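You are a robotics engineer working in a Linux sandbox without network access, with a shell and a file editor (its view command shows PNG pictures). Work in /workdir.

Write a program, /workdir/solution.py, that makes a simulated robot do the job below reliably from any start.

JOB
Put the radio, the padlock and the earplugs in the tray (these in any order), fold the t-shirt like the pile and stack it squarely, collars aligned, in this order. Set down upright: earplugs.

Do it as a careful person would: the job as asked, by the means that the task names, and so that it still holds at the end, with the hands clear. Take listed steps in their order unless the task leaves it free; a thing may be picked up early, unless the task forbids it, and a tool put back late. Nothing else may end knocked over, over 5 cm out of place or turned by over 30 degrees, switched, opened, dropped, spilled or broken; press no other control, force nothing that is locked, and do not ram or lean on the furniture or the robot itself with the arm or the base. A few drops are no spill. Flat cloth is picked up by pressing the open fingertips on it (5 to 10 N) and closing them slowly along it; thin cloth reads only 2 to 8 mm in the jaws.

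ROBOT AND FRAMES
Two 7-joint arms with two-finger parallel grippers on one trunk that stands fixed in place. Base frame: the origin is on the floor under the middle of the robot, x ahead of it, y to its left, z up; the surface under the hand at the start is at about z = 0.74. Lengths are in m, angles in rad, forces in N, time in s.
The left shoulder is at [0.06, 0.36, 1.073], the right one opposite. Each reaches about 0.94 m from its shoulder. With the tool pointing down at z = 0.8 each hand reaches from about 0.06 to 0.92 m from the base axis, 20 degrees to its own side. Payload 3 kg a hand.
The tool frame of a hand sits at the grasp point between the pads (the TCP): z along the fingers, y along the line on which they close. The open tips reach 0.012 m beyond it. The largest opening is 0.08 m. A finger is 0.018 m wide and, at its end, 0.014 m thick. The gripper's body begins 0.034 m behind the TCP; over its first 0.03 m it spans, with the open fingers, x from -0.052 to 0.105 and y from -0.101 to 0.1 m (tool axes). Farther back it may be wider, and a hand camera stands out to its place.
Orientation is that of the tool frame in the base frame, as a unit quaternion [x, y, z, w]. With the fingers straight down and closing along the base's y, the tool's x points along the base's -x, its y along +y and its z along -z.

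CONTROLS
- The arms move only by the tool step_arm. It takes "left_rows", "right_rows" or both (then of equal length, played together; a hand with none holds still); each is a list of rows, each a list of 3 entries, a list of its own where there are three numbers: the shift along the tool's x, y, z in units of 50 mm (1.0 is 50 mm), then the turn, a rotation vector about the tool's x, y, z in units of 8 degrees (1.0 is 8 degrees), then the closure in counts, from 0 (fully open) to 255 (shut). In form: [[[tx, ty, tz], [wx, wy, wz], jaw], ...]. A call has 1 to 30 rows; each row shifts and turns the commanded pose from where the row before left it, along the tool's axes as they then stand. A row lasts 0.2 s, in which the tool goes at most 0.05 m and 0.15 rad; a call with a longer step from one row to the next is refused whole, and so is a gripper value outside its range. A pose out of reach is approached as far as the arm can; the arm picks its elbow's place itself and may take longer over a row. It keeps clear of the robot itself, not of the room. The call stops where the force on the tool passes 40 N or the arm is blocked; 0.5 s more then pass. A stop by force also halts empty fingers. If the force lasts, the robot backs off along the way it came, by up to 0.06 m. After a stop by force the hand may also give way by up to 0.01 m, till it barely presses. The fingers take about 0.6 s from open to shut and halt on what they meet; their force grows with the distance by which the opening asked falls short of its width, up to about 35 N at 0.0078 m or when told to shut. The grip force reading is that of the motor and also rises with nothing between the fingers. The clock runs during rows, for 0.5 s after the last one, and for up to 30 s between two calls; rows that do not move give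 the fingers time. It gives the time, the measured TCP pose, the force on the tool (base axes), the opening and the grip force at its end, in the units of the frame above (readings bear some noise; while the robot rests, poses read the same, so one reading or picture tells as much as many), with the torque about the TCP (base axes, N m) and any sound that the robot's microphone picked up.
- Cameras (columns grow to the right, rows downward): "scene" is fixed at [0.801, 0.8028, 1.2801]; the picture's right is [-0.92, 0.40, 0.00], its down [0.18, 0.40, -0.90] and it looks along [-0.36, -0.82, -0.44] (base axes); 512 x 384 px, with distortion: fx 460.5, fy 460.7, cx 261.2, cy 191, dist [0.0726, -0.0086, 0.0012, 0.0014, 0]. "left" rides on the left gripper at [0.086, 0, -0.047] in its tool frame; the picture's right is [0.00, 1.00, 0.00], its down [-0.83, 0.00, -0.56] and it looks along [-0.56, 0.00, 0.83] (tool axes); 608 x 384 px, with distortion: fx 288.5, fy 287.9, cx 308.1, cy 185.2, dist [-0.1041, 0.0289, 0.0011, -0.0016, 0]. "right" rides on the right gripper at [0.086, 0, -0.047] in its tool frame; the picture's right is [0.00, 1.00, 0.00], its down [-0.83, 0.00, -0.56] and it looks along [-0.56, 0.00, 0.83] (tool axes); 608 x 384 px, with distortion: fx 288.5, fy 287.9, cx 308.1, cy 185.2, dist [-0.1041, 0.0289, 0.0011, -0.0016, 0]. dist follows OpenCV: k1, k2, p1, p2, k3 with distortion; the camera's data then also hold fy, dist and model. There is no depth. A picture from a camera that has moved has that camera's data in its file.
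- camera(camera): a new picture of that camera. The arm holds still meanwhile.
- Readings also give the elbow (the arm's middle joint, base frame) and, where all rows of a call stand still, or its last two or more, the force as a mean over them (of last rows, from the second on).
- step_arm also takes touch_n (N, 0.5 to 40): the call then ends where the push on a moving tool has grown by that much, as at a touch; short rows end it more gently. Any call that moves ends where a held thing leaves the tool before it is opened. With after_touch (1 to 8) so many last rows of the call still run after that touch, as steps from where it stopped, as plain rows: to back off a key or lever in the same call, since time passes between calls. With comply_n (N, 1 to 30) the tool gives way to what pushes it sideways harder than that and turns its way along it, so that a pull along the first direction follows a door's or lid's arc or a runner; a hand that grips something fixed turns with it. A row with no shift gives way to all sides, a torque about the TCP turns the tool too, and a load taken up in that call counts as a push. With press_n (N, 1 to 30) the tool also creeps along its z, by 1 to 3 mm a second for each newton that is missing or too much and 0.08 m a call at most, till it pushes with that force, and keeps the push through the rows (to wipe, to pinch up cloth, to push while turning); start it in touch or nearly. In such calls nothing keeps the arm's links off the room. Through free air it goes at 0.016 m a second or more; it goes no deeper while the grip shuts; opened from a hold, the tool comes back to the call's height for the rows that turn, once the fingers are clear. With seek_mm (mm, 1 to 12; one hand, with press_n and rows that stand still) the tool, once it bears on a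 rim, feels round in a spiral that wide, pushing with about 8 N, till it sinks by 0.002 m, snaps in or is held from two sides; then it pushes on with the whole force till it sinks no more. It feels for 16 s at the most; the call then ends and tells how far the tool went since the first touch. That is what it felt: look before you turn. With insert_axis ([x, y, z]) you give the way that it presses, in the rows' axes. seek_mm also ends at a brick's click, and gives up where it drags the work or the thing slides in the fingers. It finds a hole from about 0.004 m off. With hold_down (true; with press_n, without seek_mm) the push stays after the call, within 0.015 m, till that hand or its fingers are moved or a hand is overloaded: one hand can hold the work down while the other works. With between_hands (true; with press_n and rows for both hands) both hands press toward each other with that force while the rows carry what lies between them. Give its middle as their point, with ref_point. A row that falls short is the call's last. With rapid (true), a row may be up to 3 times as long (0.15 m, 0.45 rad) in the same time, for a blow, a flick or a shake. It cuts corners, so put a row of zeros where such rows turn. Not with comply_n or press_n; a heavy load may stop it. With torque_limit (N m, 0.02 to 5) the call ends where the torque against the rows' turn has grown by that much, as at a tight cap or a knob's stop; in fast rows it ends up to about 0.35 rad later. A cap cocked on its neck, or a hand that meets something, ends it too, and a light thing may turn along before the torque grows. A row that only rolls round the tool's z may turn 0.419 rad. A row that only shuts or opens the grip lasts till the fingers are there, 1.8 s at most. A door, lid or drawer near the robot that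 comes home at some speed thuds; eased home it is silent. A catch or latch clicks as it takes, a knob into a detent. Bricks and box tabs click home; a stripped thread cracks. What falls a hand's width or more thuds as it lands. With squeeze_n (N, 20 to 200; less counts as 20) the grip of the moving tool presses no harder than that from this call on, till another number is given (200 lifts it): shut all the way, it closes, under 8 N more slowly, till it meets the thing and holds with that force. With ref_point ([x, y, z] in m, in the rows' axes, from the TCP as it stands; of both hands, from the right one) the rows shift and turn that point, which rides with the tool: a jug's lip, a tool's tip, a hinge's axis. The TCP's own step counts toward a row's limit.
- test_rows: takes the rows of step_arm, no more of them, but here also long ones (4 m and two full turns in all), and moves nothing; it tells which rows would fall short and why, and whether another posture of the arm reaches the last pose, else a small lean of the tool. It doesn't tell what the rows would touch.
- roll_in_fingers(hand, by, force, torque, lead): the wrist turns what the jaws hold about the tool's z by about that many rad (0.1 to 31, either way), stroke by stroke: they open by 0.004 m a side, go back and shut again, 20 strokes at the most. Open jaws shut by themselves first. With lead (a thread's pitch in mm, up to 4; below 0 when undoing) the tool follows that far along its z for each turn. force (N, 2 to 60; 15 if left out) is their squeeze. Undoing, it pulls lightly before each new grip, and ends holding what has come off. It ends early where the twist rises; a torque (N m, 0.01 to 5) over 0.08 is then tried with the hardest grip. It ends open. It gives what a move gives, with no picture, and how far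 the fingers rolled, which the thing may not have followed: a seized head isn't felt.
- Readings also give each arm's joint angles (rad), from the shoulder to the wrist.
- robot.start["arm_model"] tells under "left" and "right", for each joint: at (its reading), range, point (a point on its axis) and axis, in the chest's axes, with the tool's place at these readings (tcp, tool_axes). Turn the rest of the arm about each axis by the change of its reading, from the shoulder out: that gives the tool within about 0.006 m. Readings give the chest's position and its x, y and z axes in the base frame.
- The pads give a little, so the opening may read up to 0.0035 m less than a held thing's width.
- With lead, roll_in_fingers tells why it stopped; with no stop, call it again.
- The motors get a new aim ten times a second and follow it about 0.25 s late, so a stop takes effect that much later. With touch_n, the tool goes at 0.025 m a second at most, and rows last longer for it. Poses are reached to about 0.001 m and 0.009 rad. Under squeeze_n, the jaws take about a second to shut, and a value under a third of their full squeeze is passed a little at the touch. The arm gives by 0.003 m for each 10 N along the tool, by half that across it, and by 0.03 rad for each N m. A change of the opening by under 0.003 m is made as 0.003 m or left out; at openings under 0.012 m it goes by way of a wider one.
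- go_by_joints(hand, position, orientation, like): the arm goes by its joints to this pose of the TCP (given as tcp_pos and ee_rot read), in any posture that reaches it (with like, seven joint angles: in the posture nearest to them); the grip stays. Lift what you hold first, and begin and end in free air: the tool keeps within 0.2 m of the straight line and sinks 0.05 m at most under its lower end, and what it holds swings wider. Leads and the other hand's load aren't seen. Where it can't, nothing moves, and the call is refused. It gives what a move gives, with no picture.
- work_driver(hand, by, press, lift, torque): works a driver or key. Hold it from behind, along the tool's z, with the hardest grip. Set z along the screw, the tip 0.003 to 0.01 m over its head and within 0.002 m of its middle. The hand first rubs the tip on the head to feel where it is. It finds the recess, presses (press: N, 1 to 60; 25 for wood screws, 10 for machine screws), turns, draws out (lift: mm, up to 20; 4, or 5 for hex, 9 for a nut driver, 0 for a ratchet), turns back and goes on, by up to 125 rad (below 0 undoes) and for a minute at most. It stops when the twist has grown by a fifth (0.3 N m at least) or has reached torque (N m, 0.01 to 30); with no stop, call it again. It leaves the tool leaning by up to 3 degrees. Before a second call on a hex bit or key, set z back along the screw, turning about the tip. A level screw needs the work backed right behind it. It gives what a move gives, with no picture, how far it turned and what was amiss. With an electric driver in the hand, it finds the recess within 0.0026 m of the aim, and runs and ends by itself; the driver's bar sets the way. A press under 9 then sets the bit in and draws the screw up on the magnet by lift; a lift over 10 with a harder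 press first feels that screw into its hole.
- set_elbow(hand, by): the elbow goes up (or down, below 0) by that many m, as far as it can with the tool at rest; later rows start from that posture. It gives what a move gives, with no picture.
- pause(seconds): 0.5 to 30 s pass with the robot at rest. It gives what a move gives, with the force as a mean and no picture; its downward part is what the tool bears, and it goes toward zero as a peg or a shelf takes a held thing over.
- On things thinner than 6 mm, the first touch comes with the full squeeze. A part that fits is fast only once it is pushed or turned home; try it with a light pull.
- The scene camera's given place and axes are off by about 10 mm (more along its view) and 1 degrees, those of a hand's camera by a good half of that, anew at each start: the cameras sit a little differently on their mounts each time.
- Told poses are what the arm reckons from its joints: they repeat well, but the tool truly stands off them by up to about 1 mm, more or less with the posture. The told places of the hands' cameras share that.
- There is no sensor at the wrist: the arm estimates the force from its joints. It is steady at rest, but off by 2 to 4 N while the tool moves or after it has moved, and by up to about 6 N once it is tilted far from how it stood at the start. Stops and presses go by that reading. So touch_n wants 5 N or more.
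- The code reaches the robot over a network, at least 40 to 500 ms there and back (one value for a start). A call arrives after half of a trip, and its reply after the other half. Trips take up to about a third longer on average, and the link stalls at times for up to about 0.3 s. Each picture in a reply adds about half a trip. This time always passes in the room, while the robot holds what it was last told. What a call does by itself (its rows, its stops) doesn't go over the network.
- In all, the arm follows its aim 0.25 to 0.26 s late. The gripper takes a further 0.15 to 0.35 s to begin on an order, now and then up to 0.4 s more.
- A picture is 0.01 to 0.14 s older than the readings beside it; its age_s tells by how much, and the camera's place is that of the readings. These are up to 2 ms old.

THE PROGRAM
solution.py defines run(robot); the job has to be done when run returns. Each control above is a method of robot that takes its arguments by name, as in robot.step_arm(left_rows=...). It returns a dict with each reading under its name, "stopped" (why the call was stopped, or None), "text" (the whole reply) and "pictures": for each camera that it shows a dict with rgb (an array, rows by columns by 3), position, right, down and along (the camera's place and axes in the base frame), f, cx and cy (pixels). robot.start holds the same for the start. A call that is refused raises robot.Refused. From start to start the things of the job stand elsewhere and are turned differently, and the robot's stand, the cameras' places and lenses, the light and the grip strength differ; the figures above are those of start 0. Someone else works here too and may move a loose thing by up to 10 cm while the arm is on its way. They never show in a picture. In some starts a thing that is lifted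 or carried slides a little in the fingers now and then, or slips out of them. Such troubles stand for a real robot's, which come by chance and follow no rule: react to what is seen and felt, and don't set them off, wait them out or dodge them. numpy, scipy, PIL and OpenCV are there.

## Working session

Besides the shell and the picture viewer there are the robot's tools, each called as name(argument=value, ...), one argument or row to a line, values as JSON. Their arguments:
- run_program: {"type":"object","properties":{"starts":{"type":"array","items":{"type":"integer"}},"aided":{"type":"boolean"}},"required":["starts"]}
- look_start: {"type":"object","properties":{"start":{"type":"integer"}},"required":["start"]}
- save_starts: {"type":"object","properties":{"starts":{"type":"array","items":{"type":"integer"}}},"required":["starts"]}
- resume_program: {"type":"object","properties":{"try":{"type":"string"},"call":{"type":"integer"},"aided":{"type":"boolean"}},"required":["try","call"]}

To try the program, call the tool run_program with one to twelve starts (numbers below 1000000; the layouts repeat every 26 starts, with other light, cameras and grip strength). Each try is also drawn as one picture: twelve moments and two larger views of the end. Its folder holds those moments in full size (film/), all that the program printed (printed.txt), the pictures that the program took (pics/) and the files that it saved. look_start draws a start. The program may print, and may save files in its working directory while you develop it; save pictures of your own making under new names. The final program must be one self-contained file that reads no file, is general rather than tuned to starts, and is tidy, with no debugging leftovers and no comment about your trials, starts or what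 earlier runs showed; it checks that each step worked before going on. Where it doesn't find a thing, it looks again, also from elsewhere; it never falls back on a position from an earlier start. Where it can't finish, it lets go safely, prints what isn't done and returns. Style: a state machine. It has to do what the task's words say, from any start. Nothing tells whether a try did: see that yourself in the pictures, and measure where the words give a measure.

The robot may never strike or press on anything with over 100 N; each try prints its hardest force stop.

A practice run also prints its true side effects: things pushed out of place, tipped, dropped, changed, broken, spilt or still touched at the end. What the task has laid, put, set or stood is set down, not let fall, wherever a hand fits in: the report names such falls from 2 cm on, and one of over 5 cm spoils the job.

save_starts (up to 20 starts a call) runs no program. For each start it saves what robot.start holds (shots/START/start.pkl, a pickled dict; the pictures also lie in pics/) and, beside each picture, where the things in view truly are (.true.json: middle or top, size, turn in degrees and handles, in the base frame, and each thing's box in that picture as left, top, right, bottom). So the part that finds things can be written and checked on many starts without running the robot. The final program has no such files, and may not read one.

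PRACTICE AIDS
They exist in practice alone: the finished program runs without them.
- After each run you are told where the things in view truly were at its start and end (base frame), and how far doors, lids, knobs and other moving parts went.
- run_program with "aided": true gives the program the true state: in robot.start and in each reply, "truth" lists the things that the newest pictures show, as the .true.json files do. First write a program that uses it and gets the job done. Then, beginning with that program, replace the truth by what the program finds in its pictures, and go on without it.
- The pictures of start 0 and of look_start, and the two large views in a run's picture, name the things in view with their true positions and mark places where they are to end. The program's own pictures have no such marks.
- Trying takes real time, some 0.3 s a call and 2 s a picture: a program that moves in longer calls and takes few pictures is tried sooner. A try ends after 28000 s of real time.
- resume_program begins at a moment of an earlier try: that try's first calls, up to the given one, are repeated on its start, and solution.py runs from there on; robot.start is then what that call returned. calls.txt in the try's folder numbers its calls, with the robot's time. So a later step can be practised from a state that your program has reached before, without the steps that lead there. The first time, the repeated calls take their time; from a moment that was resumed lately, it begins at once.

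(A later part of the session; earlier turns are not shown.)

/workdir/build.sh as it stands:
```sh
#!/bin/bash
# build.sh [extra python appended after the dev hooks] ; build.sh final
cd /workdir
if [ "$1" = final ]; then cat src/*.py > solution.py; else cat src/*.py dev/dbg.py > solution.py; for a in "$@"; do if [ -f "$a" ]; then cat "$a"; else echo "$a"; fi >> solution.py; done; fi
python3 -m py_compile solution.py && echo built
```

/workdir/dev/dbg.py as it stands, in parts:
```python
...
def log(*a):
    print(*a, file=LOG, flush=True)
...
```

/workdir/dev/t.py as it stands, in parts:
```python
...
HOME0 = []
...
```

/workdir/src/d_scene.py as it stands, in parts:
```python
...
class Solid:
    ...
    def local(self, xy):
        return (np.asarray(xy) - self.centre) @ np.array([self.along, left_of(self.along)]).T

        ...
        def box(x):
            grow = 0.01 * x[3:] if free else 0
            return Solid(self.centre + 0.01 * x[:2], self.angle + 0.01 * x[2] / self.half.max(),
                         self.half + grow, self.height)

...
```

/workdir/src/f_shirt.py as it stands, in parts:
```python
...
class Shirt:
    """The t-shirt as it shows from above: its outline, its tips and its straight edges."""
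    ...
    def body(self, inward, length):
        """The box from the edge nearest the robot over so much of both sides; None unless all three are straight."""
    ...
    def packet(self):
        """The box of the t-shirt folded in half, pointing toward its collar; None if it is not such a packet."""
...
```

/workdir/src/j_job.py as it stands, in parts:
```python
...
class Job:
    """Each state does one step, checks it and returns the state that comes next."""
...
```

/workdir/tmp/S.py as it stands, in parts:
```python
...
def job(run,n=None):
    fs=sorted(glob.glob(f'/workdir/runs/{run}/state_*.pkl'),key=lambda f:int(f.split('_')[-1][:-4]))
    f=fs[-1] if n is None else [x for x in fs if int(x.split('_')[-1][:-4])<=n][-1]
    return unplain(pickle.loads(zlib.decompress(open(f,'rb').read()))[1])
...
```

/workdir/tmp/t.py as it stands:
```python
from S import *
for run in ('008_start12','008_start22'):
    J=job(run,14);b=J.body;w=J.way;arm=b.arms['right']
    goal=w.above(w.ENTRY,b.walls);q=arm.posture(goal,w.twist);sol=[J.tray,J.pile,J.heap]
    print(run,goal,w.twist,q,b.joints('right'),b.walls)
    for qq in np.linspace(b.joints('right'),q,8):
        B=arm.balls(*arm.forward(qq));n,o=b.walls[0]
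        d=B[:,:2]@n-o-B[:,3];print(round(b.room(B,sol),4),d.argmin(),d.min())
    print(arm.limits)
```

```bash
cd /workdir && cat > dev/force.py <<'E'

TESTS = {(0.694, 0.225): "corner_nogate", (0.539, 0.471): "reject", (0.661, 0.295): "corner_gate"}
def test():
    return next((v for k, v in TESTS.items() if HOME0 and np.linalg.norm(np.array(HOME0[0]) - k) < 0.025), "")
_flap = Job.flap
def flap_(s):
    r = _flap(s)
    if test().startswith("corner") and s.refolds == 0 and r and r[0] == "right" and s.folds >= 3:
        log("FORCED no right corner"); return None
    return r
Job.flap = flap_
_jut = Shirt.jut
JOB = []
def jut_(s, box, side):
    r = _jut(s, box, side); job = JOB[0]; state = job.body.robot.state
    log(f"   jut {state} {side} {r:.4f} box", box.centre.round(3), (2 * box.half).round(3), round(box.angle, 3), "pile", job.pile.centre.round(3), (2 * job.pile.half).round(3), round(job.pile.angle, 3),
        "overlap", (np.abs(job.pile.local(box.corners)).max(0) - job.pile.half).round(3) if state == "check_stack" else "")
    if job.refolds == 0 and test() == "corner_nogate" and state == "line_up": return 0.0
    if job.refolds == 0 and test() == "reject" and state == "check_stack": return 0.05
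    return r
Shirt.jut = jut_
_see_packet = Job.see_packet
def see_packet_(s):
    _see_packet(s)
    if s.refolds == 0 and test() == "corner_nogate":
        log("   packet half", s.packet.half); s.packet.half = np.clip(s.packet.half, s.pile.half - 0.01, s.pile.half + 0.017)
Job.see_packet = see_packet_
_init = Job.__init__
def init_(s, robot):
    _init(s, robot); JOB[:] = [s]
Job.__init__ = init_
_refold = Job.refold
def refold_(s, reason):
    log("REFOLD", reason); return _refold(s, reason)
Job.refold = refold_
CAP = 6000
E
./build.sh dev/t.py dev/force.py
```

```text
built
```

run_program(
  starts=[113,147,105,118,127,129,104,108,109,111,112,115],
  aided=true,
)

```text
start 113: the program ran to its end; ended at 393 s after 204 calls; force stops 0; side effects: none; picture: runs/057_start113/film.png
truly, at the start (base frame, m): radio middle [0.457, -0.486, 0.755], turned -180.0 degrees; shirt tray top [0.69, -0.65, 0.744], turned -90.0 degrees; padlock middle [0.575, -0.361, 0.75], turned 135.0 degrees; earplugs middle [0.562, -0.021, 0.762], turned 49.0 degrees; blue t-shirt middle [0.667, -0.166, 0.77], its own corners (two of the hem, then the upper outer ends) [[0.601, -0.119, 0.742], [0.646, -0.188, 0.744], [0.625, -0.241, 0.741], [0.647, -0.063, 0.741]], the middle of its top edge [0.75, -0.224, 0.749], 18% lying open; tray middle [0.69, -0.65, 0.76], turned -90.0 degrees; folded blue t-shirt middle [0.685, 0.224, 0.771], turned -92.0 degrees; folded blue t-shirt middle [0.694, 0.225, 0.75], turned -95.0 degrees
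truly, at the end (base frame, m): radio middle [0.73, -0.661, 0.759], turned 180.0 degrees; shirt tray top [0.69, -0.65, 0.744], turned -90.0 degrees; padlock middle [0.645, -0.691, 0.754], turned 179.0 degrees; earplugs middle [0.646, -0.585, 0.766], turned 4.0 degrees; blue t-shirt middle [0.695, 0.216, 0.793], its own corners (two of the hem, then the upper outer ends) [[0.817, 0.297, 0.801], [0.797, 0.133, 0.787], [0.736, 0.187, 0.796], [0.705, 0.301, 0.79]], the middle of its top edge [0.811, 0.214, 0.782], 31% lying open; folded blue t-shirt middle [0.693, 0.219, 0.771], turned -90.0 degrees; folded blue t-shirt middle [0.696, 0.221, 0.75], turned -93.0 degrees; licence key case middle [0.62, 0.407, 0.748], turned 3.0 degrees; bus coupler middle [0.505, 0.407, 0.748], turned -2.0 degrees
truly, parts that move: brown mailer right inner wall turns from 90 (shut) to 0 (open) degrees: -0 at the start, -0 to -0 on the way, -0 at the end; brown mailer right front ear turns from 90 (shut) to 0 (open) degrees: -0 at the start, -0 to -0 on the way, -0 at the end; brown mailer right wall top turns from 90 (shut) to 0 (open) degrees: -0 at the start, -0 to -0 on the way, -0 at the end; brown mailer right outer wall turns from 90 (shut) to 0 (open) degrees: -0 at the start, -0 to -0 on the way, -0 at the end; brown mailer right back ear turns from 90 (shut) to 0 (open) degrees: 0 at the start, 0 to 0 on the way, 0 at the end; brown mailer right lid wing turns from 90 (shut) to 0 (open) degrees: 0 at the start, 0 to 0 on the way, 0 at the end
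pick_item: the fingers met something beside the padlock
Done.

start 147: the program ran to its end; ended at 361 s after 184 calls; force stops 0; side effects: none; picture: runs/057_start147/film.png
truly, at the start (base frame, m): radio middle [0.431, -0.154, 0.755], turned -79.0 degrees; shirt tray top [0.54, -0.4, 0.744], turned -90.0 degrees; padlock middle [0.358, -0.267, 0.75], turned 28.0 degrees; earplugs middle [0.323, 0.425, 0.762], turned 114.0 degrees; blue t-shirt middle [0.528, 0.002, 0.77], its own corners (two of the hem, then the upper outer ends) [[0.451, 0.023, 0.742], [0.517, -0.027, 0.744], [0.515, -0.084, 0.741], [0.474, 0.092, 0.741]], the middle of its top edge [0.627, -0.024, 0.749], 18% lying open; tray middle [0.54, -0.4, 0.76], turned -90.0 degrees; folded blue t-shirt middle [0.539, 0.471, 0.771], turned -88.0 degrees; folded blue t-shirt middle [0.548, 0.476, 0.75], turned -90.0 degrees
truly, at the end (base frame, m): radio middle [0.559, -0.431, 0.759], turned -89.0 degrees; shirt tray top [0.54, -0.4, 0.744], turned -90.0 degrees; padlock middle [0.584, -0.358, 0.754], turned -180.0 degrees; earplugs middle [0.509, -0.344, 0.766], turned -57.0 degrees; blue t-shirt middle [0.288, 0.006, 0.747], its own corners (two of the hem, then the upper outer ends) [[0.222, -0.03, 0.699], [0.221, 0.002, 0.73], [0.285, 0.037, 0.762], [0.277, -0.011, 0.75]], the middle of its top edge [0.211, -0.006, 0.689], 23% lying open
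truly, parts that move: brown mailer right inner wall turns from 90 (shut) to 0 (open) degrees: -0 at the start, -0 to -0 on the way, -0 at the end; brown mailer right wall top turns from 90 (shut) to 0 (open) degrees: -0 at the start, -0 to -0 on the way, -0 at the end; brown mailer right outer wall turns from 90 (shut) to 0 (open) degrees: -0 at the start, -0 to -0 on the way, -0 at the end; brown mailer right front ear turns from 90 (shut) to 0 (open) degrees: -0 at the start, -0 to -0 on the way, -0 at the end
place_item: the padlock did not arrive
place_item: the earplugs left the grip
fold_half: the arm did not get there (stopped in row 3 (left hand): the arm was blocked (arm near the robot's body); the commanded pose is now the measured one)
read_shirt: the arm did not get there (out of reach)
read_shirt: the arm did not get there (out of reach)
read_shirt: the arm did not get there (out of reach)
read_shirt: the arm did not get there (out of reach)
read_shirt: the arm did not get there (out of reach)
Not done: the t-shirt not folded and stacked

start 105: the program ran to its end; ended at 355 s after 187 calls; force stops 0; side effects: none; picture: runs/057_start105/film.png
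truly, at the start (base frame, m): radio middle [0.486, -0.376, 0.755], turned -168.0 degrees; shirt tray top [0.69, -0.45, 0.744], turned -90.0 degrees; padlock middle [0.588, -0.174, 0.75], turned -59.0 degrees; earplugs middle [0.466, 0.152, 0.762], turned -84.0 degrees; blue t-shirt middle [0.709, -0.026, 0.77], its own corners (two of the hem, then the upper outer ends) [[0.642, 0.02, 0.742], [0.688, -0.049, 0.744], [0.668, -0.102, 0.741], [0.687, 0.077, 0.741]], the middle of its top edge [0.793, -0.083, 0.749], 17% lying open; folded blue t-shirt middle [0.652, 0.3, 0.771], turned -98.0 degrees; folded blue t-shirt middle [0.661, 0.295, 0.75], turned -101.0 degrees; tray middle [0.69, -0.45, 0.76], turned -90.0 degrees
truly, at the end (base frame, m): radio middle [0.727, -0.46, 0.759], turned 180.0 degrees; shirt tray top [0.69, -0.45, 0.744], turned -90.0 degrees; padlock middle [0.642, -0.485, 0.754], turned -90.0 degrees; earplugs middle [0.642, -0.431, 0.766], turned 141.0 degrees; blue t-shirt middle [0.662, 0.288, 0.794], its own corners (two of the hem, then the upper outer ends) [[0.789, 0.351, 0.797], [0.75, 0.207, 0.789], [0.696, 0.252, 0.791], [0.693, 0.326, 0.789]], the middle of its top edge [0.781, 0.263, 0.777], 31% lying open; folded blue t-shirt middle [0.66, 0.292, 0.771], turned -97.0 degrees; folded blue t-shirt middle [0.663, 0.289, 0.75], turned -99.0 degrees; tray middle [0.69, -0.45, 0.76], turned -90.0 degrees
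truly, parts that move: brown mailer right inner wall turns from 90 (shut) to 0 (open) degrees: -0 at the start, -0 to -0 on the way, -0 at the end
Done.

start 118: the program ran to its end; ended at 518 s after 245 calls; force stops 1, the hardest at 40 N; side effects: shirt plugs was dropped, not set down; picture: runs/057_start118/film.png
truly, at the start (base frame, m): radio middle [0.491, -0.381, 0.755], turned 120.0 degrees; shirt tray top [0.69, -0.35, 0.744], turned -90.0 degrees; padlock middle [0.533, -0.142, 0.75], turned 52.0 degrees; earplugs middle [0.508, 0.223, 0.762], turned 171.0 degrees; blue t-shirt middle [0.686, 0.159, 0.77], its own corners (two of the hem, then the upper outer ends) [[0.608, 0.175, 0.742], [0.676, 0.129, 0.744], [0.678, 0.072, 0.741], [0.627, 0.245, 0.741]], the middle of its top edge [0.786, 0.139, 0.749], 18% lying open; tray middle [0.69, -0.35, 0.76], turned -90.0 degrees
truly, at the end (base frame, m): radio middle [0.729, -0.36, 0.759], turned -179.0 degrees; shirt tray top [0.69, -0.35, 0.744], turned -90.0 degrees; padlock middle [0.642, -0.385, 0.754], turned 91.0 degrees; earplugs middle [0.497, 0.209, 0.761], turned 154.0 degrees; blue t-shirt middle [0.721, 0.541, 0.796], its own corners (two of the hem, then the upper outer ends) [[0.837, 0.619, 0.792], [0.831, 0.488, 0.79], [0.761, 0.524, 0.787], [0.738, 0.574, 0.793]], the middle of its top edge [0.83, 0.521, 0.787], 27% lying open; folded blue t-shirt middle [0.729, 0.533, 0.771], turned -98.0 degrees; folded blue t-shirt middle [0.732, 0.524, 0.75], turned -98.0 degrees; tray middle [0.69, -0.35, 0.76], turned -90.0 degrees; licence key case middle [0.62, 0.707, 0.748], turned 3.0 degrees
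truly, parts that move: brown mailer right inner wall turns from 90 (shut) to 0 (open) degrees: -0 at the start, -0 to -0 on the way, -0 at the end; brown mailer right wall top turns from 90 (shut) to 0 (open) degrees: -0 at the start, -0 to -0 on the way, -0 at the end; brown mailer right front ear turns from 90 (shut) to 0 (open) degrees: -0 at the start, -0 to -0 on the way, -0 at the end
pick_item: the earplugs is not in the grip
Not done: the earplugs not in the tray

start 127: the program ran to its end; ended at 350 s after 198 calls; force stops 0; side effects: none; picture: runs/057_start127/film.png
truly, at the start (base frame, m): radio middle [0.529, -0.473, 0.755], turned 171.0 degrees; shirt tray top [0.69, -0.5, 0.744], turned -90.0 degrees; padlock middle [0.513, -0.255, 0.75], turned -119.0 degrees; earplugs middle [0.503, -0.081, 0.762], turned -6.0 degrees; blue t-shirt middle [0.723, -0.01, 0.77], its own corners (two of the hem, then the upper outer ends) [[0.647, 0.014, 0.742], [0.711, -0.038, 0.744], [0.707, -0.095, 0.741], [0.672, 0.082, 0.741]], the middle of its top edge [0.821, -0.039, 0.749], 18% lying open; tray middle [0.69, -0.5, 0.76], turned -90.0 degrees
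truly, at the end (base frame, m): radio middle [0.729, -0.507, 0.759], turned 179.0 degrees; shirt tray top [0.693, -0.5, 0.744], turned -90.0 degrees; padlock middle [0.643, -0.533, 0.754], turned -90.0 degrees; earplugs middle [0.645, -0.479, 0.766], turned 38.0 degrees; blue t-shirt middle [0.609, 0.342, 0.795], its own corners (two of the hem, then the upper outer ends) [[0.684, 0.431, 0.79], [0.721, 0.364, 0.793], [0.654, 0.298, 0.796], [0.62, 0.361, 0.797]], the middle of its top edge [0.7, 0.405, 0.785], 28% lying open; folded blue t-shirt middle [0.615, 0.339, 0.771], turned -57.0 degrees; folded blue t-shirt middle [0.614, 0.344, 0.75], turned -60.0 degrees; licence key case middle [0.62, 0.557, 0.748], turned 3.0 degrees; tray middle [0.693, -0.5, 0.76], turned -90.0 degrees; bus coupler middle [0.505, 0.557, 0.748], turned -2.0 degrees
truly, parts that move: brown mailer right inner wall turns from 90 (shut) to 0 (open) degrees: -0 at the start, -0 to -0 on the way, -0 at the end; brown mailer right wall top turns from 90 (shut) to 0 (open) degrees: -0 at the start, -0 to -0 on the way, -0 at the end; brown mailer right outer wall turns from 90 (shut) to 0 (open) degrees: -0 at the start, -0 to -0 on the way, -0 at the end
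Done.

start 129: the program ran to its end; ended at 333 s after 178 calls; force stops 0; side effects: none; picture: runs/057_start129/film.png
truly, at the start (base frame, m): radio middle [0.39, -0.657, 0.755], turned 128.0 degrees; shirt tray top [0.59, -0.55, 0.744], turned -90.0 degrees; padlock middle [0.405, -0.271, 0.75], turned -4.0 degrees; earplugs middle [0.382, 0.122, 0.762], turned 103.0 degrees; blue t-shirt middle [0.569, -0.146, 0.77], its own corners (two of the hem, then the upper outer ends) [[0.488, -0.14, 0.742], [0.562, -0.177, 0.744], [0.572, -0.233, 0.741], [0.499, -0.068, 0.741]], the middle of its top edge [0.67, -0.153, 0.749], 18% lying open; tray middle [0.59, -0.55, 0.76], turned -90.0 degrees
truly, at the end (base frame, m): radio middle [0.632, -0.558, 0.759], turned 178.0 degrees; padlock middle [0.545, -0.582, 0.754], turned -90.0 degrees; earplugs middle [0.546, -0.529, 0.766], turned 148.0 degrees; blue t-shirt middle [0.529, 0.311, 0.797], its own corners (two of the hem, then the upper outer ends) [[0.632, 0.364, 0.788], [0.643, 0.286, 0.791], [0.557, 0.3, 0.786], [0.475, 0.373, 0.791]], the middle of its top edge [0.642, 0.338, 0.784], 27% lying open; folded blue t-shirt middle [0.542, 0.312, 0.771], turned -77.0 degrees; folded blue t-shirt middle [0.552, 0.325, 0.75], turned -80.0 degrees; tray middle [0.59, -0.55, 0.76], turned -90.0 degrees
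truly, parts that move: brown mailer right inner wall turns from 90 (shut) to 0 (open) degrees: -0 at the start, -0 to -0 on the way, -0 at the end; brown mailer right wall top turns from 90 (shut) to 0 (open) degrees: -0 at the start, -0 to -0 on the way, -0 at the end; brown mailer right outer wall turns from 90 (shut) to 0 (open) degrees: -0 at the start, -0 to -0 on the way, -0 at the end
Done.

start 104: the program ran to its end; ended at 414 s after 212 calls; force stops 1, the hardest at 40 N; side effects: none; picture: runs/057_start104/film.png
truly, at the start (base frame, m): radio middle [0.536, -0.379, 0.755], turned -14.0 degrees; shirt tray top [0.74, -0.4, 0.744], turned -90.0 degrees; padlock middle [0.516, -0.151, 0.75], turned 160.0 degrees; earplugs middle [0.525, 0.301, 0.762], turned 152.0 degrees; blue t-shirt middle [0.75, 0.031, 0.77], its own corners (two of the hem, then the upper outer ends) [[0.67, 0.021, 0.742], [0.75, 0.001, 0.744], [0.771, -0.053, 0.741], [0.665, 0.093, 0.741]], the middle of its top edge [0.851, 0.046, 0.749], 18% lying open; folded blue t-shirt middle [0.784, 0.327, 0.771], turned -72.0 degrees; tray middle [0.74, -0.4, 0.76], turned -90.0 degrees; folded blue t-shirt middle [0.793, 0.34, 0.75], turned -74.0 degrees
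truly, at the end (base frame, m): radio middle [0.78, -0.413, 0.759], turned 0.0 degrees; shirt tray top [0.74, -0.4, 0.744], turned -90.0 degrees; padlock middle [0.695, -0.441, 0.754], turned -180.0 degrees; earplugs middle [0.695, -0.339, 0.766], turned 16.0 degrees; blue t-shirt middle [0.796, 0.334, 0.794], its own corners (two of the hem, then the upper outer ends) [[0.913, 0.402, 0.796], [0.906, 0.306, 0.791], [0.828, 0.307, 0.786], [0.809, 0.347, 0.803]], the middle of its top edge [0.913, 0.356, 0.787], 28% lying open; folded blue t-shirt middle [0.8, 0.336, 0.771], turned -79.0 degrees; folded blue t-shirt middle [0.802, 0.339, 0.75], turned -80.0 degrees
truly, parts that move: brown mailer right front ear turns from 90 (shut) to 0 (open) degrees: -0 at the start, -0 to -0 on the way, -0 at the end; brown mailer right inner wall turns from 90 (shut) to 0 (open) degrees: -0 at the start, -0 to -0 on the way, -0 at the end; brown mailer right wall top turns from 90 (shut) to 0 (open) degrees: -0 at the start, -0 to -0 on the way, -0 at the end
Done.

start 108: the program ran to its end; ended at 500 s after 242 calls; force stops 1, the hardest at 40 N; side effects: none; picture: runs/057_start108/film.png
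truly, at the start (base frame, m): radio middle [0.594, -0.074, 0.755], turned -19.0 degrees; shirt tray top [0.74, -0.4, 0.744], turned -90.0 degrees; padlock middle [0.661, -0.209, 0.75], turned -31.0 degrees; earplugs middle [0.738, 0.217, 0.762], turned -121.0 degrees; blue t-shirt middle [0.722, 0.061, 0.77], its own corners (two of the hem, then the upper outer ends) [[0.647, 0.09, 0.742], [0.708, 0.033, 0.744], [0.701, -0.023, 0.741], [0.677, 0.155, 0.741]], the middle of its top edge [0.818, 0.025, 0.749], 18% lying open; tray middle [0.74, -0.4, 0.76], turned -90.0 degrees
truly, at the end (base frame, m): radio middle [0.775, -0.406, 0.759], turned 0.0 degrees; shirt tray top [0.74, -0.4, 0.744], turned -90.0 degrees; padlock middle [0.696, -0.432, 0.754], turned -90.0 degrees; earplugs middle [0.695, -0.384, 0.766], turned 103.0 degrees; blue t-shirt middle [0.755, 0.451, 0.795], its own corners (two of the hem, then the upper outer ends) [[0.834, 0.528, 0.796], [0.839, 0.42, 0.796], [0.805, 0.416, 0.79], [0.78, 0.469, 0.797]], the middle of its top edge [0.873, 0.485, 0.782], 28% lying open; folded blue t-shirt middle [0.762, 0.447, 0.771], turned -76.0 degrees; folded blue t-shirt middle [0.767, 0.448, 0.75], turned -78.0 degrees; licence key case middle [0.67, 0.657, 0.748], turned 3.0 degrees
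truly, parts that move: brown mailer right inner wall turns from 90 (shut) to 0 (open) degrees: -0 at the start, -0 to -0 on the way, -0 at the end; brown mailer right lid wing turns from 90 (shut) to 0 (open) degrees: 0 at the start, 0 to 0 on the way, 0 at the end; brown mailer right back ear turns from 90 (shut) to 0 (open) degrees: 0 at the start, 0 to 0 on the way, 0 at the end; brown mailer right wall top turns from 90 (shut) to 0 (open) degrees: -0 at the start, -0 to -0 on the way, -0 at the end; brown mailer right outer wall turns from 90 (shut) to 0 (open) degrees: -0 at the start, -0 to -0 on the way, -0 at the end; brown mailer right front ear turns from 90 (shut) to 0 (open) degrees: -0 at the start, -0 to -0 on the way, -0 at the end
Done.

start 109: the program ran to its end; ended at 479 s after 245 calls; force stops 0; side effects: shirt pile was pushed out of place; picture: runs/057_start109/film.png
truly, at the start (base frame, m): radio middle [0.604, -0.161, 0.755], turned -174.0 degrees; shirt tray top [0.69, -0.35, 0.744], turned -90.0 degrees; padlock middle [0.498, -0.034, 0.75], turned 49.0 degrees; earplugs middle [0.555, 0.22, 0.762], turned 3.0 degrees; blue t-shirt middle [0.723, 0.127, 0.77], its own corners (two of the hem, then the upper outer ends) [[0.648, 0.155, 0.742], [0.71, 0.1, 0.744], [0.704, 0.043, 0.741], [0.676, 0.221, 0.741]], the middle of its top edge [0.82, 0.094, 0.749], 18% lying open; tray middle [0.69, -0.35, 0.76], turned -90.0 degrees; folded blue t-shirt middle [0.686, 0.529, 0.771], turned -74.0 degrees; folded blue t-shirt middle [0.696, 0.542, 0.75], turned -76.0 degrees
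truly, at the end (base frame, m): radio middle [0.726, -0.359, 0.759], turned 179.0 degrees; shirt tray top [0.69, -0.35, 0.744], turned -90.0 degrees; padlock middle [0.644, -0.383, 0.754], turned 91.0 degrees; earplugs middle [0.646, -0.334, 0.766], turned -87.0 degrees; blue t-shirt middle [0.462, 0.319, 0.794], its own corners (two of the hem, then the upper outer ends) [[0.579, 0.361, 0.794], [0.553, 0.278, 0.8], [0.504, 0.288, 0.787], [0.45, 0.359, 0.802]], the middle of its top edge [0.578, 0.317, 0.789], 27% lying open; folded blue t-shirt middle [0.48, 0.315, 0.771], turned -88.0 degrees; folded blue t-shirt middle [0.486, 0.318, 0.75], turned -91.0 degrees; tray middle [0.69, -0.35, 0.76], turned -90.0 degrees
truly, parts that move: brown mailer right inner wall turns from 90 (shut) to 0 (open) degrees: -0 at the start, -0 to -0 on the way, -0 at the end; brown mailer right wall top turns from 90 (shut) to 0 (open) degrees: -0 at the start, -0 to -0 on the way, -0 at the end; brown mailer right front ear turns from 90 (shut) to 0 (open) degrees: -0 at the start, -0 to -0 on the way, -0 at the end
return_pile: the arm did not get there (out of reach)
return_pile: the arm did not get there (out of reach)
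return_pile: the arm did not get there (out of reach)
return_pile: the arm did not get there (out of reach)
return_pile: the arm did not get there (out of reach)
return_pile: the arm did not get there (out of reach)
return_pile: the arm did not get there (out of reach)
return_pile: the arm did not get there (out of reach)
return_pile: the arm did not get there (out of reach)
return_pile: the arm did not get there (out of reach)
return_pile: the arm did not get there (out of reach)
return_pile: the arm did not get there (out of reach)
return_pile: the arm did not get there (out of reach)
return_pile: the arm did not get there (out of reach)
return_pile: the arm did not get there (out of reach)
return_pile: the arm did not get there (out of reach)
return_pile: the arm did not get there (out of reach)
return_pile: the arm did not get there (out of reach)
return_pile: the arm did not get there (out of reach)
return_pile: the arm did not get there (out of reach)
return_pile: the arm did not get there (out of reach)
return_pile: the arm did not get there (out of reach)
return_pile: the arm did not get there (out of reach)
return_pile: the arm did not get there (out of reach)
return_pile: the arm did not get there (out of reach)
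return_pile: the arm did not get there (out of reach)
return_pile: the arm did not get there (out of reach)
return_pile: the arm did not get there (out of reach)
return_pile: the arm did not get there (out of reach)
return_pile: the arm did not get there (out of reach)
Not done: the pile not back in its place

start 111: the program ran to its end; ended at 493 s after 224 calls; force stops 1, the hardest at 40 N; side effects: none; picture: runs/057_start111/film.png
truly, at the start (base frame, m): radio middle [0.529, 0.037, 0.755], turned 14.0 degrees; shirt tray top [0.69, -0.35, 0.744], turned -90.0 degrees; padlock middle [0.51, -0.205, 0.75], turned -68.0 degrees; earplugs middle [0.557, 0.245, 0.762], turned 102.0 degrees; blue t-shirt middle [0.701, 0.034, 0.77], its own corners (two of the hem, then the upper outer ends) [[0.62, 0.041, 0.742], [0.694, 0.004, 0.744], [0.703, -0.053, 0.741], [0.631, 0.112, 0.741]], the middle of its top edge [0.802, 0.026, 0.749], 18% lying open; folded blue t-shirt middle [0.656, 0.435, 0.771], turned -75.0 degrees; tray middle [0.69, -0.35, 0.76], turned -90.0 degrees; folded blue t-shirt middle [0.666, 0.448, 0.75], turned -78.0 degrees
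truly, at the end (base frame, m): radio middle [0.727, -0.36, 0.759], turned 1.0 degrees; shirt tray top [0.692, -0.353, 0.744], turned -89.0 degrees; padlock middle [0.644, -0.385, 0.754], turned -90.0 degrees; earplugs middle [0.645, -0.333, 0.766], turned -33.0 degrees; blue t-shirt middle [0.664, 0.445, 0.795], its own corners (two of the hem, then the upper outer ends) [[0.755, 0.516, 0.801], [0.757, 0.406, 0.787], [0.714, 0.398, 0.794], [0.659, 0.458, 0.792]], the middle of its top edge [0.78, 0.467, 0.789], 28% lying open; folded blue t-shirt middle [0.669, 0.447, 0.771], turned -80.0 degrees; folded blue t-shirt middle [0.673, 0.451, 0.75], turned -81.0 degrees; tray middle [0.692, -0.353, 0.76], turned -89.0 degrees
truly, parts that move: brown mailer right inner wall turns from 90 (shut) to 0 (open) degrees: -0 at the start, -0 to -0 on the way, -0 at the end; brown mailer right wall top turns from 90 (shut) to 0 (open) degrees: -0 at the start, -0 to -0 on the way, -0 at the end; brown mailer right front ear turns from 90 (shut) to 0 (open) degrees: -0 at the start, -0 to -0 on the way, -0 at the end
pick_item: the padlock is not in the grip
Done.

start 112: the program ran to its end; ended at 412 s after 220 calls; force stops 0; side effects: none; picture: runs/057_start112/film.png
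truly, at the start (base frame, m): radio middle [0.657, -0.236, 0.755], turned -119.0 degrees; shirt tray top [0.74, -0.45, 0.744], turned -90.0 degrees; padlock middle [0.571, -0.345, 0.75], turned 58.0 degrees; earplugs middle [0.588, 0.126, 0.762], turned 14.0 degrees; blue t-shirt middle [0.723, -0.021, 0.77], its own corners (two of the hem, then the upper outer ends) [[0.645, -0.004, 0.742], [0.714, -0.05, 0.744], [0.716, -0.107, 0.741], [0.664, 0.065, 0.741]], the middle of its top edge [0.823, -0.04, 0.749], 18% lying open; tray middle [0.74, -0.45, 0.76], turned -90.0 degrees
truly, at the end (base frame, m): radio middle [0.779, -0.459, 0.759], turned -180.0 degrees; shirt tray top [0.74, -0.45, 0.744], turned -90.0 degrees; padlock middle [0.686, -0.485, 0.754], turned 91.0 degrees; earplugs middle [0.694, -0.431, 0.766], turned 58.0 degrees; blue t-shirt middle [0.741, 0.424, 0.795], its own corners (two of the hem, then the upper outer ends) [[0.817, 0.497, 0.796], [0.819, 0.387, 0.789], [0.777, 0.382, 0.794], [0.763, 0.461, 0.802]], the middle of its top edge [0.869, 0.417, 0.778], 29% lying open; folded blue t-shirt middle [0.745, 0.414, 0.771], turned -91.0 degrees; folded blue t-shirt middle [0.746, 0.411, 0.75], turned -92.0 degrees; licence key case middle [0.67, 0.607, 0.748], turned 3.0 degrees
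Done.

start 115: the program ran to its end; ended at 447 s after 236 calls; force stops 1, the hardest at 40 N; side effects: none; picture: runs/057_start115/film.png
truly, at the start (base frame, m): radio middle [0.449, -0.315, 0.755], turned 145.0 degrees; shirt tray top [0.69, -0.35, 0.744], turned -90.0 degrees; padlock middle [0.592, -0.073, 0.75], turned 120.0 degrees; earplugs middle [0.505, 0.356, 0.762], turned 114.0 degrees; blue t-shirt middle [0.714, 0.084, 0.77], its own corners (two of the hem, then the upper outer ends) [[0.633, 0.084, 0.742], [0.71, 0.053, 0.744], [0.724, -0.002, 0.741], [0.637, 0.156, 0.741]], the middle of its top edge [0.816, 0.086, 0.749], 18% lying open; tray middle [0.69, -0.35, 0.76], turned -90.0 degrees; folded blue t-shirt middle [0.756, 0.391, 0.771], turned -83.0 degrees; folded blue t-shirt middle [0.768, 0.4, 0.75], turned -86.0 degrees
truly, at the end (base frame, m): radio middle [0.726, -0.359, 0.759], turned -180.0 degrees; shirt tray top [0.69, -0.35, 0.744], turned -90.0 degrees; padlock middle [0.645, -0.383, 0.754], turned 90.0 degrees; earplugs middle [0.645, -0.333, 0.766], turned -21.0 degrees; blue t-shirt middle [0.755, 0.415, 0.795], its own corners (two of the hem, then the upper outer ends) [[0.843, 0.488, 0.794], [0.847, 0.406, 0.792], [0.77, 0.394, 0.791], [0.755, 0.444, 0.795]], the middle of its top edge [0.874, 0.433, 0.783], 27% lying open; folded blue t-shirt middle [0.763, 0.407, 0.771], turned -80.0 degrees; folded blue t-shirt middle [0.768, 0.412, 0.75], turned -82.0 degrees; tray middle [0.69, -0.35, 0.76], turned -90.0 degrees
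Done.
```

```bash
cd /workdir; for s in 147 118 109 113 105; do echo "== $s"; grep -E "^STATE|TROUBLE|FORCED|REFOLD" runs/057_start$s/log.txt | awk '{printf "%s %s; ", $2, $4}' | cut -c1-1500; echo; done; grep -n "TROUBLE" runs/057_start147/log.txt | head -4; tail -60 runs/057_start147/log.txt | cut -c1-260
```

```text
== 147
survey #0; choose_item #14; pick_item #14; place_item #20; check_item #26; choose_item #27; pick_item #27; place_item #34; place_item padlock; check_item #37; choose_item #38; pick_item #38; place_item #45; check_item #51; choose_item #52; pick_item #52; place_item #58; place_item earplugs; check_item #63; choose_item #64; pick_item #64; place_item #73; check_item #79; choose_item #80; read_shirt #80; tow_tip #85; take_second #92; open_out #97; read_shirt #100; shake_out #104; read_shirt #111; fold_side #115; read_shirt #120; fold_side #124; read_shirt #129; fold_side #133; read_shirt #138; fold_side #142; read_shirt #147; shift_shirt #151; read_shirt #157; fold_half #160; fold_half arm; read_shirt #172; read_shirt arm; read_shirt #174; read_shirt arm; read_shirt #176; read_shirt arm; read_shirt #178; read_shirt arm; read_shirt #180; read_shirt arm; 

== 118
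survey #0; choose_item #14; pick_item #14; place_item #20; check_item #26; choose_item #27; pick_item #27; place_item #34; check_item #40; choose_item #41; pick_item #41; pick_item earplugs; check_item #50; choose_item #51; pick_item #51; place_item #58; check_item #64; choose_item #75; read_shirt #75; tow_tip #79; tow_tip #89; take_second #97; open_out #102; read_shirt #105; shake_out #109; read_shirt #116; fold_side #120; read_shirt #125; fold_side #129; read_shirt #138; fold_side #142; read_shirt #147; fold_side #151; read_shirt #156; shift_shirt #160; read_shirt #166; fold_half #169; line_up #181; slide_packet #186; line_up #192; push_pile #197; line_up #202; stack #206; check_stack #216; return_pile #221; return_pile #229; return_pile #237; return_pile #245; 

== 109
survey #0; choose_item #14; pick_item #14; place_item #20; check_item #26; choose_item #27; pick_item #27; place_item #34; check_item #40; choose_item #41; pick_item #41; place_item #49; check_item #55; choose_item #56; read_shirt #56; tow_tip #62; tow_tip #72; take_second #80; open_out #85; read_shirt #88; shake_out #92; read_shirt #99; fold_side #103; read_shirt #108; fold_side #112; read_shirt #117; fold_side #121; read_shirt #126; fold_side #130; read_shirt #135; shift_shirt #139; read_shirt #145; fold_half #148; line_up #160; slide_packet #165; line_up #171; push_pile #176; line_up #181; slide_packet #185; line_up #190; stack #195; check_stack #204; return_pile #209; return_pile arm; return_pile #210; return_pile arm; return_pile #211; return_pile arm; return_pile #212; return_pile arm; return_pile #214; return_pile arm; return_pile #216; return_pile arm; return_pile #218; return_pile arm; return_pile #219; return_pile arm; return_pile #220; return_pile arm; return_pile #221; return_pile arm; return_pile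 #222; return_pile arm; return_pile #223; return_pile arm; return_pile #224; return_pile arm; return_pile #225; return_pile arm; return_pile #226; return_pile arm; return_pile #227; return_pile arm; return_pile #228; return_pile arm; return_pile #229; return_pile arm; return_pile #230; return_pile arm; return_pile #231; return_pile arm; return_pile #232; return_pile arm; return_pile #234; return_pile arm; return_pile #236; return_pile arm; return_pile #237; return_pile ar

== 113
survey #0; choose_item #14; pick_item #14; place_item #20; check_item #26; choose_item #27; pick_item #27; pick_item fingers; check_item #34; choose_item #35; pick_item #35; place_item #42; check_item #48; choose_item #49; pick_item #49; place_item #56; check_item #62; choose_item #63; read_shirt #63; tow_tip #69; take_second #76; open_out #81; read_shirt #84; shake_out #88; read_shirt #103; fold_side #107; read_shirt #112; fold_side #116; read_shirt #121; fold_side #125; read_shirt #130; no corner; shift_shirt #134; read_shirt #140; no corner; fold_half #143; line_up #155; slide_packet #160; line_up #167; push_pile #173; line_up #178; stack #182; check_stack #191; return_pile #196; return_pile #204; 

== 105
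survey #0; choose_item #14; pick_item #14; place_item #20; check_item #26; choose_item #27; pick_item #27; place_item #34; check_item #40; choose_item #41; pick_item #41; place_item #48; check_item #54; choose_item #55; read_shirt #55; tow_tip #60; take_second #67; open_out #72; read_shirt #75; shake_out #79; read_shirt #86; fold_side #90; read_shirt #95; fold_side #99; read_shirt #104; fold_side #108; read_shirt #113; no corner; shift_shirt #117; read_shirt #123; fold_half #126; line_up #138; slide_packet #143; line_up #150; push_pile #156; line_up #161; stack #165; check_stack #174; return_pile #179; return_pile #187; 

46:TROUBLE place_item the padlock did not arrive line 1570
81:TROUBLE place_item the earplugs left the grip line 1577
231:TROUBLE fold_half the arm did not get there (stopped in row 3 (left hand): the arm was blocked (arm near the robot's body); the commanded pose is now the measured one) line 1908
236:TROUBLE read_shirt the arm did not get there (out of reach) line 1642
   area 0.0885 sheet (array([0.612, 0.012]), array([0.471, 0.352]), 0.038) packet None pile (array([0.533, 0.464]), array([0.221, 0.2  ]), np.float64(0.02)) goal -0.18700000000000003 False
STATE shift_shirt after #151 cpu 20.9
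  #152 [303.9|1736] go_b n= {'hand': 'right'} l:[0.482 0.175 1.19 ] g79.7 F[ 0. -1. -2.] r:[ 0.42 -0.4   1.08] g80.0 F[ 0. -0.  1.] 
  #153 [306.3|1739] step n=7 {'rapid': True} l:[0.496 0.004 0.811] g79.7 F[0. 1. 0.] 
  #154 [307.6|1747] step n=2  l:[0.498 0.008 0.77 ] g79.7 F[ 0. -0. -0.] 
  #155 [309.0|1771] step n=1 {'touch_n': 7} l:[0.498 0.008 0.758] g79.7 F[-1.  1.  4.] 
  #156 [312.2|1826] step n=11 {'press_n': 7} l:[0.311 0.006 0.757] g79.7 F[1. 0. 8.] 
  #157 [313.7|1843] step n=3  l:[0.311 0.006 0.876] g79.7 F[ 2. -0. -1.] 
STATE read_shirt after #157 cpu 21.3
  #158 [316.6|1851] step n=5 {'rapid': True} l:[0.368 0.173 1.191] g79.7 F[ 1. -1. -1.] r:[ 0.368 -0.177  1.191] g80.0 F[-1. -1. -1.] 
  #159 look left shot 38
  #160 look right shot 39
   SHIRT -> fold_half [[0.21, -0.035, -0.004], [0.232, 0.013, 0.017], [0.519, 0.035, 0.012], [0.521, -0.002, 0.022], [0.663, 0.006, 0.002]] open 0.47 top 0.782 c [0.445, 0.005] PILE [([0.539, 0.471], -88.0), ([0.548, 0.476], -90.0)]
   area 0.0812 sheet (array([0.432, 0.002]), array([0.471, 0.352]), 0.016) packet None pile (array([0.533, 0.464]), array([0.221, 0.2  ]), np.float64(0.02)) goal -0.0 False
STATE fold_half after #160 cpu 21.8
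  #161 [320.5|1858] step n=8 {'rapid': True} l:[0.647 0.084 0.802] g38.7 F[-0.  0.  2.] r:[ 0.639 -0.074  0.802] g38.1 F[-0. -1.  2.] 
  #162 [321.9|1868] step n=2  l:[0.648 0.086 0.759] g38.7 F[ 0.  1. -1.] r:[ 0.638 -0.077  0.76 ] g38.1 F[-1. -1.  1.] 
  #163 [325.0|1924] step n=11 {'press_n': 7} l:[0.634 0.074 0.757] g3.4 F[0. 3. 8.] r:[ 0.624 -0.066  0.757] g2.2 F[ 1. -1.  7.] 
  #164 [326.7|1950] step n=2  r:[ 0.623 -0.066  0.777] g38.4 F[-1. -0. -0.] 
  #165 [328.1|1966] step n=2 {'rapid': True} r:[ 0.639 -0.075  0.78 ] g47.4 F[0. 0. 0.] 
  #166 [329.1|1980] step n=1  r:[ 0.639 -0.075  0.763] g47.4 F[ 1. -1.  1.] 
  #167 [332.2|2033] step n=11 {'press_n': 8} r:[ 0.622 -0.061  0.757] g3.7 F[ 1. -2.  8.] 
  #168 [338.9|2191] step n=24  l:[0.212 0.071 0.768] g3.4 F[ 1. -1. -0.] r:[ 0.227 -0.077  0.771] g3.4 F[-1.  0.  0.] 
  #169 [341.2|2240] step n=3  l:[0.212 0.072 0.772] g30.4 F[1. 2. 0.] r:[ 0.227 -0.078  0.775] g30.4 F[-0. -0. -0.] 
  #170 [344.0|2285] step n=4  l:[0.212 0.072 0.812] g30.4 F[ 2.  2. -0.] r:[ 0.227 -0.075  0.815] g30.4 F[-1. -1.  0.] stopped in row 3 (left hand): the arm was blocked (arm near the robot'
TROUBLE fold_half the arm did not get there (stopped in row 3 (left hand): the arm was blocked (arm near the robot's body); the commanded pose is now the measured one) line 1908
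  #171 [345.0|2297] step n=4  l:[0.212 0.071 0.822] g30.4 F[ 1.  1. -2.] 
  #172 [346.7|2306] step n=4  r:[ 0.227 -0.077  0.89 ] g30.4 F[-0. -2. -1.] 
STATE read_shirt after #172 cpu 22.2
  #173 [348.0|2308] step n=2  l:[0.212 0.071 0.822] g30.4 F[ 1.  1. -2.] 
TROUBLE read_shirt the arm did not get there (out of reach) line 1642
  #174 [349.1|2309] step n=3  l:[0.212 0.071 0.822] g30.4 F[ 1.  1. -2.] 
   SHIRT -> read_shirt [[0.222, -0.03, -0.041], [0.221, 0.002, -0.01], [0.285, 0.037, 0.022], [0.277, -0.011, 0.01], [0.211, -0.006, -0.051]] open 0.23 top 0.775 c [0.288, 0.006] PILE [([0.539, 0.471], -88.0), ([0.548, 0.476], -90.0)]
   area 0.0812 sheet (array([0.432, 0.002]), array([0.471, 0.352]), 0.016) packet (array([0.313, 0.   ]), array([0.24, 0.21]), 3.162) pile (array([0.533, 0.464]), array([0.221, 0.2  ]), np.float64(0.02)) goal -0.0 False
STATE read_shirt after #174 cpu 22.5
  #175 [350.4|2311] step n=2  l:[0.212 0.071 0.822] g30.4 F[ 1.  1. -2.] 
TROUBLE read_shirt the arm did not get there (out of reach) line 1642
  #176 [351.6|2313] step n=3  l:[0.212 0.071 0.822] g30.4 F[ 1.  1. -2.] 
   SHIRT -> read_shirt [[0.222, -0.03, -0.041], [0.221, 0.002, -0.01], [0.285, 0.037, 0.022], [0.277, -0.011, 0.01], [0.211, -0.006, -0.051]] open 0.23 top 0.775 c [0.288, 0.006] PILE [([0.539, 0.471], -88.0), ([0.548, 0.476], -90.0)]
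   area 0.0812 sheet (array([0.432, 0.002]), array([0.471, 0.352]), 0.016) packet (array([0.313, 0.   ]), array([0.24, 0.21]), 3.162) pile (array([0.533, 0.464]), array([0.221, 0.2  ]), np.float64(0.02)) goal -0.0 False
STATE read_shirt after #176 cpu 22.7
  #177 [352.9|2315] step n=2  l:[0.212 0.071 0.822] g30.4 F[ 1.  1. -2.] 
TROUBLE read_shirt the arm did not get there (out of reach) line 1642
  #178 [353.9|2316] step n=3  l:[0.212 0.071 0.822] g30.4 F[ 1.  1. -2.] 
   SHIRT -> read_shirt [[0.222, -0.03, -0.041], [0.221, 0.002, -0.01], [0.285, 0.037, 0.022], [0.277, -0.011, 0.01], [0.211, -0.006, -0.051]] open 0.23 top 0.775 c [0.288, 0.006] PILE [([0.539, 0.471], -88.0), ([0.548, 0.476], -90.0)]
   area 0.0812 sheet (array([0.432, 0.002]), array([0.471, 0.352]), 0.016) packet (array([0.313, 0.   ]), array([0.24, 0.21]), 3.162) pile (array([0.533, 0.464]), array([0.221, 0.2  ]), np.float64(0.02)) goal -0.0 False
STATE read_shirt after #178 cpu 22.9
  #179 [355.2|2318] step n=2  l:[0.212 0.071 0.822] g30.4 F[ 1.  1. -2.] 
TROUBLE read_shirt the arm did not get there (out of reach) line 1642
  #180 [356.3|2319] step n=3  l:[0.212 0.071 0.822] g30.4 F[ 1.  1. -2.] 
   SHIRT -> read_shirt [[0.222, -0.03, -0.041], [0.221, 0.002, -0.01], [0.285, 0.037, 0.022], [0.277, -0.011, 0.01], [0.211, -0.006, -0.051]] open 0.23 top 0.775 c [0.288, 0.006] PILE [([0.539, 0.471], -88.0), ([0.548, 0.476], -90.0)]
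   area 0.0812 sheet (array([0.432, 0.002]), array([0.471, 0.352]), 0.016) packet (array([0.313, 0.   ]), array([0.24, 0.21]), 3.162) pile (array([0.533, 0.464]), array([0.221, 0.2  ]), np.float64(0.02)) goal -0.0 False
STATE read_shirt after #180 cpu 23.2
  #181 [357.6|2321] step n=2  l:[0.212 0.071 0.822] g30.4 F[ 1.  1. -2.] 
TROUBLE read_shirt the arm did not get there (out of reach) line 1642
  #182 [358.6|2322] step n=3  l:[0.212 0.071 0.822] g30.4 F[ 1.  1. -2.] 
  #183 [359.7|2324] step n=3  l:[0.212 0.071 0.822] g30.4 F[ 1.  1. -2.] 
   SHIRT -> finish [[0.222, -0.03, -0.041], [0.221, 0.002, -0.01], [0.285, 0.037, 0.022], [0.277, -0.011, 0.01], [0.211, -0.006, -0.051]] open 0.23 top 0.775 c [0.288, 0.006] PILE [([0.539, 0.471], -88.0), ([0.548, 0.476], -90.0)]
   area 0.0812 sheet (array([0.432, 0.002]), array([0.471, 0.352]), 0.016) packet (array([0.313, 0.   ]), array([0.24, 0.21]), 3.162) pile (array([0.533, 0.464]), array([0.221, 0.2  ]), np.float64(0.02)) goal -0.0 False
  #184 [360.9|2326] step n=3  l:[0.212 0.071 0.822] g30.4 F[ 1.  1. -2.] 
```

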